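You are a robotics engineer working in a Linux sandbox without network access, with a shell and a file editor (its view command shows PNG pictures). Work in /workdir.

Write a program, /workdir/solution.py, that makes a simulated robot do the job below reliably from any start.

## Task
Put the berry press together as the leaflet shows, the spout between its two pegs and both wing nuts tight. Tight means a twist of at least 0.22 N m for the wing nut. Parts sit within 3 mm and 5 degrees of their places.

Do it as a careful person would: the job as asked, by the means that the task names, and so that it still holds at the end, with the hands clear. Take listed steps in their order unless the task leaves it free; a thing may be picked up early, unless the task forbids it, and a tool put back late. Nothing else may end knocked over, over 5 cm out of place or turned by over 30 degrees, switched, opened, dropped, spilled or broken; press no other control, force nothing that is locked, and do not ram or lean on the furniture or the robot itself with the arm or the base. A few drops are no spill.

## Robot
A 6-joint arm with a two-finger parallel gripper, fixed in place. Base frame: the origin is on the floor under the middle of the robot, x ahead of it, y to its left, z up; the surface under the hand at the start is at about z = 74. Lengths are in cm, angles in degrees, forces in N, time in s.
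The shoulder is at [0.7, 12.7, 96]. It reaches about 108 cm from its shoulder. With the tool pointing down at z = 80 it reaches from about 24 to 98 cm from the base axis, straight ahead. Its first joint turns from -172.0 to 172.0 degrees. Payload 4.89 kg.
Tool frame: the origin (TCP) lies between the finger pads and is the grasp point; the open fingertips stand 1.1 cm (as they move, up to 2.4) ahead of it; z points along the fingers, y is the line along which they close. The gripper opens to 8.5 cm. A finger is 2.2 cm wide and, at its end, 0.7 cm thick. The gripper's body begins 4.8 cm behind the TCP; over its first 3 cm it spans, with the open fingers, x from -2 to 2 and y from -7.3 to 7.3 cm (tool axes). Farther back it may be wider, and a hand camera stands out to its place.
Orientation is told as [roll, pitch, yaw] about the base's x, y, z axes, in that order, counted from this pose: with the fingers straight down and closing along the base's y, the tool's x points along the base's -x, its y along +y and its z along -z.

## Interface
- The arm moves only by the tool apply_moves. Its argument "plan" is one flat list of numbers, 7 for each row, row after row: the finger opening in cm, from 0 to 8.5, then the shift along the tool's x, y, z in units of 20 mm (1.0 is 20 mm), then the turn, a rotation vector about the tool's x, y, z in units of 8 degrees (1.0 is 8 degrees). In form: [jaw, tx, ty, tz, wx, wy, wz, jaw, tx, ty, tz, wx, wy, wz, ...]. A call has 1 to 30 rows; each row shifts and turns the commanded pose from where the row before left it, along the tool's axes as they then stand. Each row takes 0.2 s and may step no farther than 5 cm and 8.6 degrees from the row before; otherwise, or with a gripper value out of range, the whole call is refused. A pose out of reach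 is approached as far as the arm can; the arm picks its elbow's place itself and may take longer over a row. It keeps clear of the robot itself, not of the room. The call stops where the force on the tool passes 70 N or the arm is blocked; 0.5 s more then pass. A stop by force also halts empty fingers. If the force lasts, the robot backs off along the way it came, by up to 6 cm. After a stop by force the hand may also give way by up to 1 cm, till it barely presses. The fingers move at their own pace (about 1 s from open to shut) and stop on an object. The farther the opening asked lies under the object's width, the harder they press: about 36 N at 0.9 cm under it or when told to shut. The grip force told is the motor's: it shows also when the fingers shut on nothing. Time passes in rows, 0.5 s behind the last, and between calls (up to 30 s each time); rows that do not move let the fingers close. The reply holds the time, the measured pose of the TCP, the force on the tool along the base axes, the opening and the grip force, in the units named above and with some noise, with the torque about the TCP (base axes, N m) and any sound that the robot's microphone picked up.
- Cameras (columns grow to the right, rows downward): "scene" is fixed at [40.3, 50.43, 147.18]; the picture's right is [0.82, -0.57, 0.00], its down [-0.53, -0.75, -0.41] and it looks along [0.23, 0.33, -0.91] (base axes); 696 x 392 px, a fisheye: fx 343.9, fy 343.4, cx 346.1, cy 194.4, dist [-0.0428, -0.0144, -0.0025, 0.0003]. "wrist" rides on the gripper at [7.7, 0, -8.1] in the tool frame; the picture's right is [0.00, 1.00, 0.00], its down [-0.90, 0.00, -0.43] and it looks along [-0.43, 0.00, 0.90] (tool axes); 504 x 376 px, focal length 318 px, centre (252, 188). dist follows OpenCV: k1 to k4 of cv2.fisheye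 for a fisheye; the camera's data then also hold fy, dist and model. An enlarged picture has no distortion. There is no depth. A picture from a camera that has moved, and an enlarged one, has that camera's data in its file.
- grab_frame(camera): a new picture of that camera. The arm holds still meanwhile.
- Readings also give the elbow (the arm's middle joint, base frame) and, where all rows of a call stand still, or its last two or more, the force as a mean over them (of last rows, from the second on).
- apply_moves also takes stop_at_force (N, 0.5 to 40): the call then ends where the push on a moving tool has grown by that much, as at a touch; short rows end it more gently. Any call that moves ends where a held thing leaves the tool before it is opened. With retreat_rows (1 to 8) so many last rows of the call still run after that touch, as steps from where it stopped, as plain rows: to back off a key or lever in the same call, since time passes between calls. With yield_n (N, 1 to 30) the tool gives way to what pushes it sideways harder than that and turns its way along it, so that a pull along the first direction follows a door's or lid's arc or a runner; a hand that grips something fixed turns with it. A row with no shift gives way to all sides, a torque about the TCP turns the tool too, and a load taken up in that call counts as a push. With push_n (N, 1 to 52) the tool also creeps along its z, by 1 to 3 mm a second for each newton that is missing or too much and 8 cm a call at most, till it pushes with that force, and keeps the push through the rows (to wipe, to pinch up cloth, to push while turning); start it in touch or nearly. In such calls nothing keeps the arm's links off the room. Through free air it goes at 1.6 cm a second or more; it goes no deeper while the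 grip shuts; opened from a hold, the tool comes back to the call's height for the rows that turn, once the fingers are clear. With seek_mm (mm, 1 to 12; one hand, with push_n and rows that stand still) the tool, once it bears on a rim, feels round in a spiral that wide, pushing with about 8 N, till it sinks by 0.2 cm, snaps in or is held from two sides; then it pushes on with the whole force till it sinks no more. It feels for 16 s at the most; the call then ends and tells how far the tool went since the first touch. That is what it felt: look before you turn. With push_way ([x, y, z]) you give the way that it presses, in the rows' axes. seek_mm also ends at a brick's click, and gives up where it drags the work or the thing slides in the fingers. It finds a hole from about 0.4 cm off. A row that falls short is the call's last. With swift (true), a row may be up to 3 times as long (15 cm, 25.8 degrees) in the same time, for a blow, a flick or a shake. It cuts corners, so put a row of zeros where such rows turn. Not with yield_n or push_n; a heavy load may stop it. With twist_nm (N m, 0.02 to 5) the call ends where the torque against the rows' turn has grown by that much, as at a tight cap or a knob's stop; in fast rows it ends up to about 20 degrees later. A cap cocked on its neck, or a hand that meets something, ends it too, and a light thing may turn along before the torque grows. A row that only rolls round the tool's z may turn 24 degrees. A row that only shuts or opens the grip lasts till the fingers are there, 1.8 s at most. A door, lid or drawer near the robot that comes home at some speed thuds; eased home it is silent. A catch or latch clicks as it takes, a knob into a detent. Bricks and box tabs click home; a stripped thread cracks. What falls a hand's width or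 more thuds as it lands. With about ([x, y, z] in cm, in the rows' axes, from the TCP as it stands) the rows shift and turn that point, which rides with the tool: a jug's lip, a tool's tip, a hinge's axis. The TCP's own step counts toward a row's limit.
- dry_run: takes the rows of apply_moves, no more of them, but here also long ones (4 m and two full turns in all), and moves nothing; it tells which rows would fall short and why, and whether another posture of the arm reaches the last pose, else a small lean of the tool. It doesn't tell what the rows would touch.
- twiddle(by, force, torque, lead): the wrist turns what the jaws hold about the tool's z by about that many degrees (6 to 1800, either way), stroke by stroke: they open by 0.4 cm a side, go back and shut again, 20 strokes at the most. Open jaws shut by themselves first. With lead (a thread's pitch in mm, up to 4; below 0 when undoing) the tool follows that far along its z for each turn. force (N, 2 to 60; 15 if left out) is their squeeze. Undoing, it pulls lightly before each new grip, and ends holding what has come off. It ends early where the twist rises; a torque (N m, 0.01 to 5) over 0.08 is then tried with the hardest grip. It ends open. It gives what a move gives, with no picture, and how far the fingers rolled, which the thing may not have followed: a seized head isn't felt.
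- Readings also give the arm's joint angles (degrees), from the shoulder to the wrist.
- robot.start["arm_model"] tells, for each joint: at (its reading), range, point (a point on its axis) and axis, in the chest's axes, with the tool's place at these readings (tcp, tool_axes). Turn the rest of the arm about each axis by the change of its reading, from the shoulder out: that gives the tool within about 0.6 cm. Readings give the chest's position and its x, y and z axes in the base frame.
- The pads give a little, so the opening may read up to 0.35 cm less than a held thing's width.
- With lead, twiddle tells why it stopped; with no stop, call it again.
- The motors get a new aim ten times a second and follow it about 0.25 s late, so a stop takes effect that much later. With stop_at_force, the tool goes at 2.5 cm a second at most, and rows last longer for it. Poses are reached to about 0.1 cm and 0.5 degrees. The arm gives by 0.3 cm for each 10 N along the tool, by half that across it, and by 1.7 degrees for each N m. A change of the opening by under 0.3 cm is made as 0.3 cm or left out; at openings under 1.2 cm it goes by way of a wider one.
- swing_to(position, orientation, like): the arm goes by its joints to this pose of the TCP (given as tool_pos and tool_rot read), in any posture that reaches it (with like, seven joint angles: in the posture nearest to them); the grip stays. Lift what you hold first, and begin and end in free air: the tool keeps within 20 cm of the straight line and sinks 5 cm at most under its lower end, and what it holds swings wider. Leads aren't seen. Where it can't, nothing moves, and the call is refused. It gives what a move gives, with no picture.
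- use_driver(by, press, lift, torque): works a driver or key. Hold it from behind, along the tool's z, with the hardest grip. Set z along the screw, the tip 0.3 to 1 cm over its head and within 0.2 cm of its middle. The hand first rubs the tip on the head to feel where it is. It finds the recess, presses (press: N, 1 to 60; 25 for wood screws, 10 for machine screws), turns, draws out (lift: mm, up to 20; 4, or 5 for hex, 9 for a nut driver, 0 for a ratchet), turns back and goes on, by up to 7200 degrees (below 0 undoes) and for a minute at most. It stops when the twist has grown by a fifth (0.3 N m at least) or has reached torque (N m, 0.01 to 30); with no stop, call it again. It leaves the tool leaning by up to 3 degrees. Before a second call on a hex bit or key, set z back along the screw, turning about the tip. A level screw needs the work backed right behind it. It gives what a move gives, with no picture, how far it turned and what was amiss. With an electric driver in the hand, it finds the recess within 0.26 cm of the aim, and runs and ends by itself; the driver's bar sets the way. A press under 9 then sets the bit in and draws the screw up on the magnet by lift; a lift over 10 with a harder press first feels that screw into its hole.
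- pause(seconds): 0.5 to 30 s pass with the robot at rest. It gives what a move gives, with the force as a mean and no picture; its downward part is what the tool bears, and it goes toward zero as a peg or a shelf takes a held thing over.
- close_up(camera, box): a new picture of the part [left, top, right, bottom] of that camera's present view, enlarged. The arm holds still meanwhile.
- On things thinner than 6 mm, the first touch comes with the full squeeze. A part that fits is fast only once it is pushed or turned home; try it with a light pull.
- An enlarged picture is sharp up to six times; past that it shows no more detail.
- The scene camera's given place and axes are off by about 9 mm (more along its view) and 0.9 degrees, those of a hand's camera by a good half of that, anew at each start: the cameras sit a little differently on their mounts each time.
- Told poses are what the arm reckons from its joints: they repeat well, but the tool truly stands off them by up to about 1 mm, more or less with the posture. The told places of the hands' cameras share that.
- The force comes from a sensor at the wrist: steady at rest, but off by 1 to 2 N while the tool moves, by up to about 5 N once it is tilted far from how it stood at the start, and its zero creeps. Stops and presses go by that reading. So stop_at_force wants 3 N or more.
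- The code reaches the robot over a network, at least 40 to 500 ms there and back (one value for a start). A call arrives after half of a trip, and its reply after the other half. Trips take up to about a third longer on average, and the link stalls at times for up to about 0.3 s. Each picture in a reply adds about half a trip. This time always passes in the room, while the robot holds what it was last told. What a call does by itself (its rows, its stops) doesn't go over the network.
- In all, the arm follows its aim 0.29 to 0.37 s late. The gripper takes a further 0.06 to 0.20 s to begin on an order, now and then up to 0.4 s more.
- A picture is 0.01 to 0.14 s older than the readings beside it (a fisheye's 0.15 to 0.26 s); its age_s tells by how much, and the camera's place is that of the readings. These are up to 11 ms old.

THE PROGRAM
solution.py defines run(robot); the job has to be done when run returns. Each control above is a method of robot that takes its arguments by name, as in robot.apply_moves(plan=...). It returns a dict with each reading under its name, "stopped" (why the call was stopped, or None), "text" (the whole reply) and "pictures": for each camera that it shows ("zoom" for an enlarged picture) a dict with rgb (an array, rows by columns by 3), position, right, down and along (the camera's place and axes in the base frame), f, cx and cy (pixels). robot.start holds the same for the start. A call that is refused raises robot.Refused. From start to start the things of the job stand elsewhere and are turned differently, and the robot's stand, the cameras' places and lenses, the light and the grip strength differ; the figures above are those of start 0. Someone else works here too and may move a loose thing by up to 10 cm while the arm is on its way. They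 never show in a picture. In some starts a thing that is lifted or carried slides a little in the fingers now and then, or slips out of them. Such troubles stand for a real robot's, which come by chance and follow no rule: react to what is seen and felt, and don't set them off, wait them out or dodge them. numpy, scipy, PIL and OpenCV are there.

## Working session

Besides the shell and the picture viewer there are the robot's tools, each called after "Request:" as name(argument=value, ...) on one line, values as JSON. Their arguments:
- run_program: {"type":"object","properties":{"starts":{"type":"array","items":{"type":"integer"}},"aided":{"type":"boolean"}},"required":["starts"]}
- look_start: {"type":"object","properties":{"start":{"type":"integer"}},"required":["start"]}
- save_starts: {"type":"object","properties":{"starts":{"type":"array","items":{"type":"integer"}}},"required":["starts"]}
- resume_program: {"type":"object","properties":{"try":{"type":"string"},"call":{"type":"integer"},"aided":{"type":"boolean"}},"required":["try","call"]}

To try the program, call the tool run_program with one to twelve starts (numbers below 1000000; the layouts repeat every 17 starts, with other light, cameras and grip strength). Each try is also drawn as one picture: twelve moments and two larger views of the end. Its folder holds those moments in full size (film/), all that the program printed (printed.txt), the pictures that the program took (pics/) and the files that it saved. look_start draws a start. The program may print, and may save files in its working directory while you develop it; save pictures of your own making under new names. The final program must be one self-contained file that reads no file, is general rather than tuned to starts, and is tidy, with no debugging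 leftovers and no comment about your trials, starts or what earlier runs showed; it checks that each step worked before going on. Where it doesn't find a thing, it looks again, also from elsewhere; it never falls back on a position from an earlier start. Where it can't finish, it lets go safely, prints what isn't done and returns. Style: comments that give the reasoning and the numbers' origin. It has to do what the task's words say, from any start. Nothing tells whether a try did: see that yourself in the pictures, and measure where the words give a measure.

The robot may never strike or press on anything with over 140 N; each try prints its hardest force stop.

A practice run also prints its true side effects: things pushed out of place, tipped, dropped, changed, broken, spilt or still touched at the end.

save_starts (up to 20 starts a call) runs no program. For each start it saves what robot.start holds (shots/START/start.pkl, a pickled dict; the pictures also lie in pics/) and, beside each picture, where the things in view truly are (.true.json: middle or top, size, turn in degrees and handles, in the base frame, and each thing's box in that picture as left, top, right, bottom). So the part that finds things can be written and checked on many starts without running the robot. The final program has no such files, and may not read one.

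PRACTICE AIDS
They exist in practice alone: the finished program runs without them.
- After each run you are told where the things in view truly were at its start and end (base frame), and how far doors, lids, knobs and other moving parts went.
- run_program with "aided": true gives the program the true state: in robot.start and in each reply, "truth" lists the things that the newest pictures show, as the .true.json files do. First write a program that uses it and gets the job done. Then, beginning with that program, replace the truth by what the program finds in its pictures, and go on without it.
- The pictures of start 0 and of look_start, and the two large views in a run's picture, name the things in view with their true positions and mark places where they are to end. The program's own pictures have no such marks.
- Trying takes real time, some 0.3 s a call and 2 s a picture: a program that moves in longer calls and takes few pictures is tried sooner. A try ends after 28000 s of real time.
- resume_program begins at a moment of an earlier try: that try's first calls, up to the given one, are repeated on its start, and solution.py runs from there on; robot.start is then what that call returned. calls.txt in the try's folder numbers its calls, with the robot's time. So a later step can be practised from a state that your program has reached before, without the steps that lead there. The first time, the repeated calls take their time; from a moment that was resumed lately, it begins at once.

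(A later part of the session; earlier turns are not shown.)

```bash
cd /workdir; cat dev/hooks.py; cat ex.sh res.sh build.sh
```

```text
# ======================= development hooks =======================
import pickle, traceback, time as _time
KINDS={'juice pan':PAN,'press stave':STAVE,'basket hoop':HOOP,'press ram':RAM,'press beam':BEAM,'wing nut':NUT,'berry press base':BASE,'stave holder':HOLDER,'leaflet':LEAFLET}
DEV=dict(views=[],fits=[],truth=[],calls=0,job=None)
import builtins
_F=open('dev.txt','w',buffering=1)
def print(*a): builtins.print(*a,file=_F)
def _log(*a):
    print(f"[{DEV['calls']} {DEV['job'].arm.reading['time_s']:.0f}s v{len(DEV['views'])-1}]",*a)
class _Robot:
    def __init__(s,r): s.r=r; s.start=r.start; s.Refused=r.Refused
    def __getattr__(s,n):
        f=getattr(s.r,n)
        def g(**k):
            DEV['calls']+=1; r=f(**k)
            if r.get('pictures') and 'truth' in r: DEV['truth']=r['truth']
            if n!='dry_run':
                t=r['text']; known=('time_s','tool_','ft_','finger_gap','grasp_force','joint','elbow','chest')
                extra=[l for l in t.split('\n') if l and not l.startswith(known+('mean force',))]
                if n=='apply_moves' and extra: _log('   >',' | '.join(extra).replace("; the commanded pose now lies on the row's line, as far along as the tool got",'').replace('the force on the tool changed by as much as was asked','FORCE').replace('; the commanded pose is now the measured one','')[:230],r['tool_pos'],r['ft_force'],r['ft_torque'][2],r['finger_gap'])
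            return r
        return g
_view_of=Eye.view_of
def view_of(s,reply,name):
    v=_view_of(s,reply,name); p=reply['pictures'][name]; v.no=len(DEV['views']); v.truth=reply.get('truth',[])
    DEV['views'].append(dict(pic=dict(p,rgb=cv2.imencode('.jpg',p['rgb'],[1,97])[1]),tool=v.tool,gap=s.arm.gap,truth=v.truth)); return v
Eye.view_of=view_of
def true_mid(th):
    c=np.vstack(th.shape.corners); m=(c.min(0)+c.max(0))/2
    if th.shape is PAN: m=np.array([0,-1.8,1.42])
    return moved(th.pose,m)
def versus(th,truth):
    T=[t for t in truth if KINDS.get(t['name']) is th.shape]
    if not T: return ''
    m=true_mid(th); t=min(T,key=lambda t:norm(m-t['centre'])); per={HOOP:45,RAM:1e-3,PAN:360,BASE:360}.get(th.shape,180)
    e=m-t['centre']; return f"err({e[0]:.2f},{e[1]:.2f},{e[2]:.2f} w{wrap(yaw_of(th.pose)-t['yaw'],per):.1f} t{tilt_of(th.pose):.1f}/{t['tilt']})"
_best_fit=Eye.best_fit
def best_fit(s,views,group,starts,spread,frame=None):
    rec=dict(views=[v.no for v in views],group=[s.things.index(g) for g in group],things=[(t.name,[k for k,v in KINDS.items() if v is t.shape][0],t.pose) for t in s.things],starts=starts,spread=spread,frame=frame,mount=s.mount)
    b=group[0].pose; q=_best_fit(s,views,group,starts,spread,frame); rec['result']=[g.pose for g in group]; DEV['fits'].append(rec)
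    d=inv(frame if frame is not None else shift(place(b))); d=d@group[0].pose@inv(b)@inv(d)
    _log(f"  fit{len(DEV['fits'])-1} {group[0].name}{'+' if len(group)>1 else ''} {q:.2f} by",np.round(place(d),2),np.round(rotvec(d),1),versus(group[0],views[-1].truth)); return q
Eye.best_fit=best_fit
def report(truth=None):
    job=DEV['job']; truth=truth or DEV['truth']; B=job.scene.base.pose; out=[]
    tb=[t for t in truth if t['name']=='berry press base']
    if tb: B=at(np.r_[tb[0]['centre'][:2],TABLE],B) if norm((place(B)-tb[0]['centre'])[:2])>.15 else B
    for t in truth:
        p=moved(inv(B),t['centre']); S=KINDS.get(t['name']); w=t['yaw']-yaw_of(B)
        if abs(p[0])>12 or abs(p[1])>9 or S is BASE: continue
        if S is STAVE:
            a=round(bearing(p)/45)*45; e=p-along(a)*5.7; out.append(f"s{a%360}({e@along(a):.2f},{e@along(a+90):.2f},{p[2]-8.5:.1f} t{t['tilt']})")
        else:
            e=p-{PAN:[0,-1.8,4.02],HOOP:[0,0,13.15],RAM:[0,0,10.84],BEAM:[0,0,17.94],NUT:[np.sign(p[0])*10.4,0,20.26]}.get(S,0)
            out.append(f"{t['name'].split()[-1]}({e[0]:.2f},{e[1]:.2f},{e[2]:.2f} w{wrap(w,{HOOP:45,BEAM:180,PAN:360}.get(S,1e-3)):.0f} t{t['tilt']})")
    _log('TRUE',' '.join(sorted(out)))
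def _wrap(cls,name,after=None):
    f=getattr(cls,name)
    def g(s,*a,**k):
        _log(name,*[getattr(x,'name',x) for x in a if isinstance(x,(Thing,int,float))]); r=f(s,*a,**k)
        if after: after(s,r,*a)
        return r
    setattr(cls,name,g)
def _chosen(s,r,part,seat,*a):
    if r: g=part.pose@r[0].pose; _log(f'  grip w{r[0].width} cost {r[0].cost:.1f} at',np.round(place(g),1),'roll',round(s.arm.linkage.solve(g)[0]),'seat',r[1])
_wrap(Job,'choose',_chosen); _wrap(Job,'take'); _wrap(Job,'put'); _wrap(Job,'screw'); _wrap(Scene,'locate'); _wrap(Scene,'inspect',lambda *a:report()); _wrap(Scene,'calibrate',lambda s,r:_log('  base',versus(s.base,DEV['truth']),np.round(place(s.eye.mount),2),np.round(rotvec(s.eye.mount),2)))
def _lost(s,*a):
    r=s.arm.robot.grab_frame(camera='scene')['truth']+s.arm.robot.grab_frame(camera='wrist')['truth']
    _log('AROUND',sorted({(t['name'].split()[-1],*t['centre'],t['yaw'],t['tilt']) for t in r if t['tilt']>3 or norm((place(s.arm.pose)-t['centre'])[:2])<9 and t['name']!='berry press base'}))
_wrap(Job,'recover',_lost)
_wrap(Job,'aim_at',lambda s,*a:_log('  load',s.arm.reading['ft_force'],s.arm.reading['grasp_force'],s.arm.gap))
_init=Job.__init__
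def init(s,robot): _init(s,robot); DEV['job']=s
Job.__init__=init
_run=run
def run(robot):
    t0=_time.process_time()
    try: _run(_Robot(robot))
    except Exception: print('CRASH',traceback.format_exc()[-900:]); builtins.print('CRASH',traceback.format_exc()[-120:])
    try:
        r=robot.grab_frame(camera='wrist'); T=r.get('truth',[]); r=robot.grab_frame(camera='scene'); T+=[t for t in r.get('truth',[]) if t not in T]
        if T: report(T)
    except Exception as e: print('no report',e)
    pickle.dump(dict(views=DEV['views'],fits=DEV['fits'],start={k:v for k,v in robot.start.items() if k!='pictures'}),open('log.pkl','wb')); print(f'cpu {_time.process_time()-t0:.0f}s')

def _state(job):
    sc,arm=job.scene,job.arm; ix=lambda L:[sc.things.index(t) for t in L]
    return dict(things=[(t.name,[k for k,v in KINDS.items() if v is t.shape][0],t.pose) for t in sc.things],press=ix(sc.press),stock=ix(sc.stock),seen=ix(job.seen),mount=job.eye.mount,aim=arm.aim,jaw=arm.jaw,calls=DEV['calls'])
_persist=Job.persist
def persist(s,step,*a):
    if (step,*a) in s.steps():
        k=s.steps().index((step,*a)); _log('==== STEP',k,step.__name__,*a)
        if s.scene.things: pickle.dump(_state(s),open(f'state{k}.pkl','wb'))
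    return _persist(s,step,*a)
Job.persist=persist
def load_state(job,path):
    d=pickle.load(open(path,'rb')); sc,arm=job.scene,job.arm
    sc.things[:]=[Thing(n,KINDS[k],p) for n,k,p in d['things']]; T=sc.things
    sc.press=[T[i] for i in d['press']]; sc.stock=[T[i] for i in d['stock']]; job.seen=[T[i] for i in d['seen']]
    sc.base,sc.holder=sc.all_of(BASE)+sc.all_of(HOLDER); job.eye.mount=d['mount']; arm.aim=d['aim']; arm.jaw=d['jaw']; DEV['calls']=d['calls']; job.eye.snap()
#!/bin/bash
# ./ex.sh RUN : experiment lines, compact
grep -E "EXP|TRUE|>|Setback|CRASH|Error${2:+|$2}" /workdir/runs/$1/dev.txt | sed -E 's/pan\([^)]*\)//; s/s[0-9]+\([^)]* t0\)//g; s/ +/ /g; s/^\[[^]]*\] TRUE/     /' | cut -c1-210
#!/bin/bash
# ./res.sh RUN STEP [LASTSTEP] [extra.py]: builds a solution that resumes at that step; prints the call number
cd /workdir
python3 - "$@" <<'P'
import sys,pickle
run,k=sys.argv[1],int(sys.argv[2]); last=int(sys.argv[3]) if len(sys.argv)>3 else 99
raw=open(f'runs/{run}/state{k}.pkl','rb').read(); d=pickle.loads(raw)
open('dev/resume.py','w').write(f'''
_jrun,_steps=Job.run,Job.steps
def _resumed(s):
    open('in.pkl','wb').write({raw!r}); load_state(s,'in.pkl'); _jrun(s)
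def _p(s,step,*a,_f=Job.persist):
    if (step,*a) in s.steps() and not {k}<=s.steps().index((step,*a))<={last}: return
    return _f(s,step,*a)
Job.persist=_p; Job.run=_resumed
''')
print('resume',run,'call',d['calls'])
P
./build.sh dev/hooks.py $4 dev/resume.py
#!/bin/bash
# ./build.sh [extra files...] : concatenates the sources (and development extras) into solution.py
cd /workdir; cat src/[0-9]_*.py "$@" > solution.py
```

```bash
cd /workdir && ls -ld --time-style=full-iso runs/04[2-9]* runs/05* | awk '{print $6,$7,$9}'; for r in 045_start1 045_start2 052_start1; do ls -l --time-style=full-iso runs/$r | head -20; tail -3 runs/$r/dev.txt | cut -c1-250; done; grep -n -i "left the tool" runs/*/dev.txt runs/*/printed.txt runs/*/calls.txt 2>/dev/null | cut -c1-260 | head -20
```

```text
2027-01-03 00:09:49.275643573 runs/042_start0
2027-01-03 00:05:19.215633702 runs/042_start1
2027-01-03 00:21:52.327670000 runs/043_start1
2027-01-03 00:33:05.199694593 runs/044_start0
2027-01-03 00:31:13.867690524 runs/044_start1
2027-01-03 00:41:54.371713933 runs/045_start1
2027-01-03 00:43:11.279716744 runs/045_start2
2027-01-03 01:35:22.215831178 runs/046_start1
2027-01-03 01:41:44.235845140 runs/047_start1
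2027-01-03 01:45:30.963853427 runs/048_start1
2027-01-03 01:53:43.987871446 runs/049_start1
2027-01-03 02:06:01.479898401 runs/050_start1
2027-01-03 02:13:40.631915183 runs/051_start1
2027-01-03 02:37:13.027966805 runs/052_start1
total 5652
-rw-r--r-- 1 agent agent    6464 1970-01-01 00:00:00.000000000 +0000 calls.txt
drwxr-xr-x 2 agent agent    4096 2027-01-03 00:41:54.319713932 +0000 film
-rw-r--r-- 1 agent agent 1330971 1970-01-01 00:00:00.000000000 +0000 film.png
-rw-r--r-- 1 agent agent 4305506 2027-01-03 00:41:42.911713515 +0000 log.pkl
drwxr-xr-x 2 agent agent    4096 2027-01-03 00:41:42.898849561 +0000 pics
-rw-r--r-- 1 agent agent    9827 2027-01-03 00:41:42.911713515 +0000 printed.txt
-rw-r--r-- 1 agent agent   74175 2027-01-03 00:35:42.704072190 +0000 solution.py
-rw-r--r-- 1 agent agent    3497 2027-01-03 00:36:56.422401446 +0000 state1.pkl
-rw-r--r-- 1 agent agent    3502 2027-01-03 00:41:29.195713013 +0000 state10.pkl
-rw-r--r-- 1 agent agent    3500 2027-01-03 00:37:42.667569520 +0000 state2.pkl
-rw-r--r-- 1 agent agent    3503 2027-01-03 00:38:16.514082312 +0000 state3.pkl
-rw-r--r-- 1 agent agent    3503 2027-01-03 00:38:43.630028696 +0000 state4.pkl
-rw-r--r-- 1 agent agent    3503 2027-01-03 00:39:09.325796954 +0000 state5.pkl
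-rw-r--r-- 1 agent agent    3503 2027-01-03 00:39:38.157360386 +0000 state6.pkl
-rw-r--r-- 1 agent agent    3503 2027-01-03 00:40:06.976689538 +0000 state7.pkl
-rw-r--r-- 1 agent agent    3503 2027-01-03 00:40:28.287148978 +0000 state8.pkl
-rw-r--r-- 1 agent agent    3502 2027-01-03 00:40:56.609618450 +0000 state9.pkl
total 8124
-rw-r--r-- 1 agent agent    7752 1970-01-01 00:00:00.000000000 +0000 calls.txt
drwxr-xr-x 2 agent agent    4096 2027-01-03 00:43:11.247716743 +0000 film
-rw-r--r-- 1 agent agent 1473524 1970-01-01 00:00:00.000000000 +0000 film.png
-rw-r--r-- 1 agent agent 6681701 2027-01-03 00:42:53.011716077 +0000 log.pkl
drwxr-xr-x 2 agent agent   12288 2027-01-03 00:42:52.997780353 +0000 pics
-rw-r--r-- 1 agent agent   12538 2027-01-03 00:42:53.011716077 +0000 printed.txt
-rw-r--r-- 1 agent agent   74175 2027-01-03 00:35:44.326326283 +0000 solution.py
-rw-r--r-- 1 agent agent    3497 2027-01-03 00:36:59.726472759 +0000 state1.pkl
-rw-r--r-- 1 agent agent    3502 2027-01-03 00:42:39.088498992 +0000 state10.pkl
-rw-r--r-- 1 agent agent    3500 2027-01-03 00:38:15.050195259 +0000 state2.pkl
-rw-r--r-- 1 agent agent    3503 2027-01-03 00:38:53.717753125 +0000 state3.pkl
-rw-r--r-- 1 agent agent    3503 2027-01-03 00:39:20.734267344 +0000 state4.pkl
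-rw-r--r-- 1 agent agent    3503 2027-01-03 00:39:53.931641506 +0000 state5.pkl
-rw-r--r-- 1 agent agent    3503 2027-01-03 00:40:27.471181267 +0000 state6.pkl
-rw-r--r-- 1 agent agent    3503 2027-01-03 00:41:06.135531362 +0000 state7.pkl
-rw-r--r-- 1 agent agent    3504 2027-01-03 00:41:36.751083747 +0000 state8.pkl
-rw-r--r-- 1 agent agent    3503 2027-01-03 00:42:04.496200783 +0000 state9.pkl
total 4420
-rw-r--r-- 1 agent agent   16557 1970-01-01 00:00:00.000000000 +0000 calls.txt
-rw-r--r-- 1 agent agent    9823 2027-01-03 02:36:47.421175979 +0000 dev.txt
drwxr-xr-x 2 agent agent    4096 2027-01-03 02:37:12.979966803 +0000 film
-rw-r--r-- 1 agent agent 1412340 1970-01-01 00:00:00.000000000 +0000 film.png
-rw-r--r-- 1 agent agent    3502 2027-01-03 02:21:37.685852594 +0000 in.pkl
-rw-r--r-- 1 agent agent 2957098 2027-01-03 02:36:47.421175979 +0000 log.pkl
drwxr-xr-x 2 agent agent    4096 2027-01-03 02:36:47.409776250 +0000 pics
-rw-r--r-- 1 agent agent       0 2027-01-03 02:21:35.683487833 +0000 printed.txt
-rw-r--r-- 1 agent agent   90119 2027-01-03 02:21:35.378163651 +0000 solution.py
-rw-r--r-- 1 agent agent    3532 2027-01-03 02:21:38.084369500 +0000 state10.pkl
-rw-r--r-- 1 agent agent    3568 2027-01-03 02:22:59.781774630 +0000 state11.pkl
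-rw-r--r-- 1 agent agent    3570 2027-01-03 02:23:41.819270295 +0000 state12.pkl
-rw-r--r-- 1 agent agent    3572 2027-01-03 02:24:21.987566060 +0000 state13.pkl
[716 1177s v40] TRUE beam(0.02,0.03,0.01 w-0 t0) hoop(-0.18,-0.07,0.00 w-0 t0) nut(-0.08,0.03,-0.01 w-0 t0) nut(-0.08,0.04,-0.11 w-0 t0) pan(-0.08,0.03,0.03 w-0 t0) ram(-0.08,-0.07,0.01 w-0 t0) s0(-0.08,0.03,0.1 t0) s135(0.11,-0.04,0.1 t0) s225(0.13,
[716 1177s v40] TRUE beam(0.02,0.03,0.01 w-0 t0) hoop(-0.18,-0.07,0.00 w-0 t0) nut(-0.08,0.03,-0.01 w-0 t0) nut(-0.08,0.04,-0.11 w-0 t0) pan(-0.08,0.03,0.03 w-0 t0) ram(-0.08,-0.07,0.01 w-0 t0) s0(-0.08,0.03,0.1 t0) s135(0.11,-0.04,0.1 t0) s180(0.08,
cpu 11s
runs/007_start0/printed.txt:7:STOP stopped in row 5: the held thing left the tool; the commanded pose is now the measured one []
runs/007_start0/printed.txt:8:lift: t15.5 p[69.22, 15.5, 98.89] r[0.1, 0.1, -42.6] F[0.5, 0.1, -1.2] M[-0.03, 0.07, -0.01] gap0.0 g26.5 stopped in row 5: the held thing left the tool; the commanded pose is now the measured one []
runs/041_start0/printed.txt:20:[70 120s v20]    > stopped in row 6: the held thing left the tool; the commanded pose is now the measured one [69.71, 16.13, 81.74] [0.0, -0.4, -0.5] 0.01 0.0
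runs/042_start1/printed.txt:19:[75 113s v20]    > stopped in row 5: the held thing left the tool; the commanded pose is now the measured one [50.71, -50.9, 88.51] [0.4, -0.2, 0.1] -0.01 0.0
runs/042_start1/printed.txt:31:[95 136s v23]    > stopped in row 5: the held thing left the tool; the commanded pose is now the measured one [50.8, -51.12, 88.06] [0.4, 0.4, 0.0] -0.02 0.0
runs/042_start1/printed.txt:43:[112 156s v26]    > stopped in row 5: the held thing left the tool; the commanded pose is now the measured one [51.07, -51.26, 88.53] [0.2, 0.1, 0.3] -0.01 0.0
runs/042_start1/printed.txt:55:[129 176s v29]    > stopped in row 5: the held thing left the tool; the commanded pose is now the measured one [51.39, -51.51, 88.54] [0.2, 0.1, -0.1] 0.01 0.0
runs/043_start1/printed.txt:58:[166 266s v29]    > stopped in row 3: the held thing left the tool; the commanded pose is now the measured one [49.97, -50.75, 81.58] [-0.2, -0.3, 0.1] -0.01 0.0
runs/043_start1/printed.txt:71:<run_path>.Setback: the arm stopped short (stopped in row 3: the held thing left the tool; the commanded pose is now the measured one)
runs/044_start0/printed.txt:21:[75 128s v20]    > stopped in row 20: the held thing left the tool; the commanded pose is now the measured one [46.14, 32.53, 82.9] [0.1, -0.3, -0.1] 0.0 0.0tail: cannot open 'runs/045_start1/dev.txt' for reading: No such file or directory
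tail: cannot open 'runs/045_start2/dev.txt' for reading: No such file or directory
```

```bash
cd /workdir && sed -n 1,400p runs/052_start1/dev.txt | grep -n -E "screw|>|True|False|STEP|TRUE" | tail -50 | cut -c1-200; cat tmp/lg.py
```

```text
1:[269 435s v0] ==== STEP 10 fit_hoop
13:[292 467s v5]    > stopped in row 10: FORCE [59.38, -28.56, 88.53] [-1.0, -1.9, 1.8] -0.01 8.52
16:[304 486s v8] TRUE hoop(-0.35,-0.66,0.01 w0 t0) pan(-0.15,0.04,-0.06 w0 t0) s0(-0.15,0.04,-0.0 t1) s135(-0.05,-0.06,-0.0 t1) s180(0.15,-0.03,-0.0 t0) s225(0.11,-0.06,-0.0 t0) s270(-0.04,-0.14,-0.0 
29:[331 526s v8] TRUE hoop(-0.05,-0.16,0.01 w0 t0) pan(-0.05,0.04,-0.06 w0 t0) s0(-0.05,0.04,-0.0 t0) s135(0.09,-0.06,-0.0 t0) s180(0.05,-0.03,-0.0 t0) s225(0.11,-0.06,-0.0 t1) s270(-0.04,-0.14,-0.0 t
32:[341 543s v11] TRUE hoop(-0.05,-0.15,0.06 w-0 t0) pan(-0.05,0.05,-0.01 w-0 t0) s0(-0.05,0.05,0.0 t0) s135(0.10,-0.07,0.0 t0) s180(0.05,-0.05,0.0 t0) s225(0.10,-0.08,0.0 t1) s270(-0.05,-0.16,0.0 t0)
43:[341 543s v11] ==== STEP 11 fit_ram
57:[378 602s v19] TRUE hoop(-0.07,-0.15,0.06 w-0 t0) pan(-0.07,0.05,-0.01 w-0 t0) ram(-0.07,-0.05,-0.03 w0 t0) s0(-0.07,0.05,0.0 t0) s135(0.12,-0.05,0.0 t0) s180(0.07,-0.05,0.0 t0) s225(0.11,-0.09,0.0
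60:[378 602s v19] ==== STEP 12 fit_beam
72:[404 636s v24]    > stopped in row 19: FORCE [59.51, -24.56, 93.48] [0.5, -0.3, 1.5] 0.01 3.6
75:[416 657s v27] TRUE beam(0.03,0.03,-0.01 w-0 t0) hoop(-0.07,-0.17,0.08 w-0 t0) pan(-0.07,0.03,0.01 w-0 t0) ram(-0.07,-0.07,-0.01 w0 t0) s0(-0.07,0.03,0.0 t0) s135(0.10,-0.05,0.0 t0) s225(0.12,-0.07
78:[416 657s v27] ==== STEP 13 fit_nuts
90:[436 687s v32]    > stopped in row 9: FORCE [59.52, -38.9, 96.75] [0.8, -0.1, 1.2] 0.0 2.16
91:[438 692s v32] screw wing nut 2063.9999999999923
103:[544 879s v37]    > stopped in row 9: FORCE [59.49, -18.04, 96.77] [0.8, -0.1, 0.9] 0.01 2.16
104:[546 885s v37] screw wing nut 2063.9999999999923
105:[624 1030s v37] screw wing nut 900
106:[644 1058s v37]    > stopped in row 7: the torque grew by the amount asked [59.54, -18.12, 96.01] [0.7, 0.5, 1.0] -0.08 2.04
107:True
108:[667 1100s v37] screw wing nut 900
109:[680 1117s v37]    > stopped in row 5: the torque grew by the amount asked [59.51, -38.9, 96.03] [1.1, 0.9, 1.6] 0.05 2.04
110:True
111:[689 1134s v37] screw wing nut 900
112:[700 1149s v37]    > stopped in row 2: the torque grew by the amount asked [59.48, -18.09, 95.97] [0.5, 1.0, 1.3] 0.17 2.16
113:True
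116:[716 1177s v40] TRUE beam(0.02,0.03,0.01 w-0 t0) hoop(-0.18,-0.07,0.00 w-0 t0) nut(-0.08,0.03,-0.01 w-0 t0) nut(-0.08,0.04,-0.11 w-0 t0) pan(-0.08,0.03,0.03 w-0 t0) ram(-0.08,-0.07,0.01 w-0 t0) s0
117:[716 1177s v40] TRUE beam(0.02,0.03,0.01 w-0 t0) hoop(-0.18,-0.07,0.00 w-0 t0) nut(-0.08,0.03,-0.01 w-0 t0) nut(-0.08,0.04,-0.11 w-0 t0) pan(-0.08,0.03,0.03 w-0 t0) ram(-0.08,-0.07,0.01 w-0 t0) s0
import sys,time,glob,pickle,cv2,numpy as np
np.set_printoptions(suppress=True,precision=2,linewidth=170)
exec(''.join(open(f).read() for f in sorted(glob.glob('/workdir/src/[0-9]_*.py'))))
KINDS={'juice pan':PAN,'press stave':STAVE,'basket hoop':HOOP,'press ram':RAM,'press beam':BEAM,'wing nut':NUT,'berry press base':BASE,'stave holder':HOLDER,'leaflet':LEAFLET}
def mont(ims,n,name='/workdir/tmp/m.png',s=1):
    ims=[cv2.resize(i,(int(504*s),int(376*s)),interpolation=cv2.INTER_AREA if s<1 else cv2.INTER_CUBIC) for i in ims]
    while len(ims)%n: ims.append(ims[0]*0)
    cv2.imwrite(name,np.vstack([np.hstack(ims[k:k+n]) for k in range(0,len(ims),n)])[:,:,::-1])
class Log:
    def __init__(s,run):
        s.d=pickle.load(open(glob.glob(f'/workdir/runs/{run}/log.pkl')[0],'rb')); r=type('R',(),{})(); r.start=s.d['start']; s.arm=Arm(r,[]); s.eye=Eye(s.arm)
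    def view(s,k):
        e=s.d['views'][k]; v=View(dict(e['pic'],rgb=cv2.imdecode(e['pic']['rgb'],1)),e['tool'],e['gap']); v.truth=e['truth']; return v
    def fit(s,k,after=True):
        f=s.d['fits'][k]; s.eye.things[:]=[Thing(n,KINDS[kd],p) for n,kd,p in f['things']]; s.eye.mount=f['mount']; G=[s.eye.things[i] for i in f['group']]
        if after:
            for g,p in zip(G,f['result']): g.pose=p
        return f,[s.view(i) for i in f['views']],G
    def draw(s,v,ths,sc=1):
        eye=s.eye; im=cv2.resize(np.uint8(v.image),None,fx=sc,fy=sc,interpolation=cv2.INTER_CUBIC)
        for th in ths:
            oth=[q for o in eye.things if o is not th for q in o.planes()]
            P,A,O,C,X=eye.edge_marks(v,th,oth,.12); g=(C*np.exp(-.5*(O/X/1.5)**2)).max(1) if len(P) else []
            for p,q in zip(v.project(P,eye.mount),g): cv2.circle(im,tuple(int(((t+.5)*sc-.5)*16) for t in p),20,(0,255,255) if q>.5 else (255,0,0),-1,cv2.LINE_AA,4)
        return im
if __name__=='__main__':
    # lg.py run ncols scale f12 v30 ...
    L=Log(sys.argv[1]); I=[]; sc=float(sys.argv[3])
    for a in sys.argv[4:]:
        if a[0]=='v': I.append(np.uint8(L.view(int(a[1:])).image))
        else: f,V,G=L.fit(int(a[1:])); I+=[L.draw(v,G,max(sc,1)) for v in V]
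    mont(I,int(sys.argv[2]),s=sc)
```

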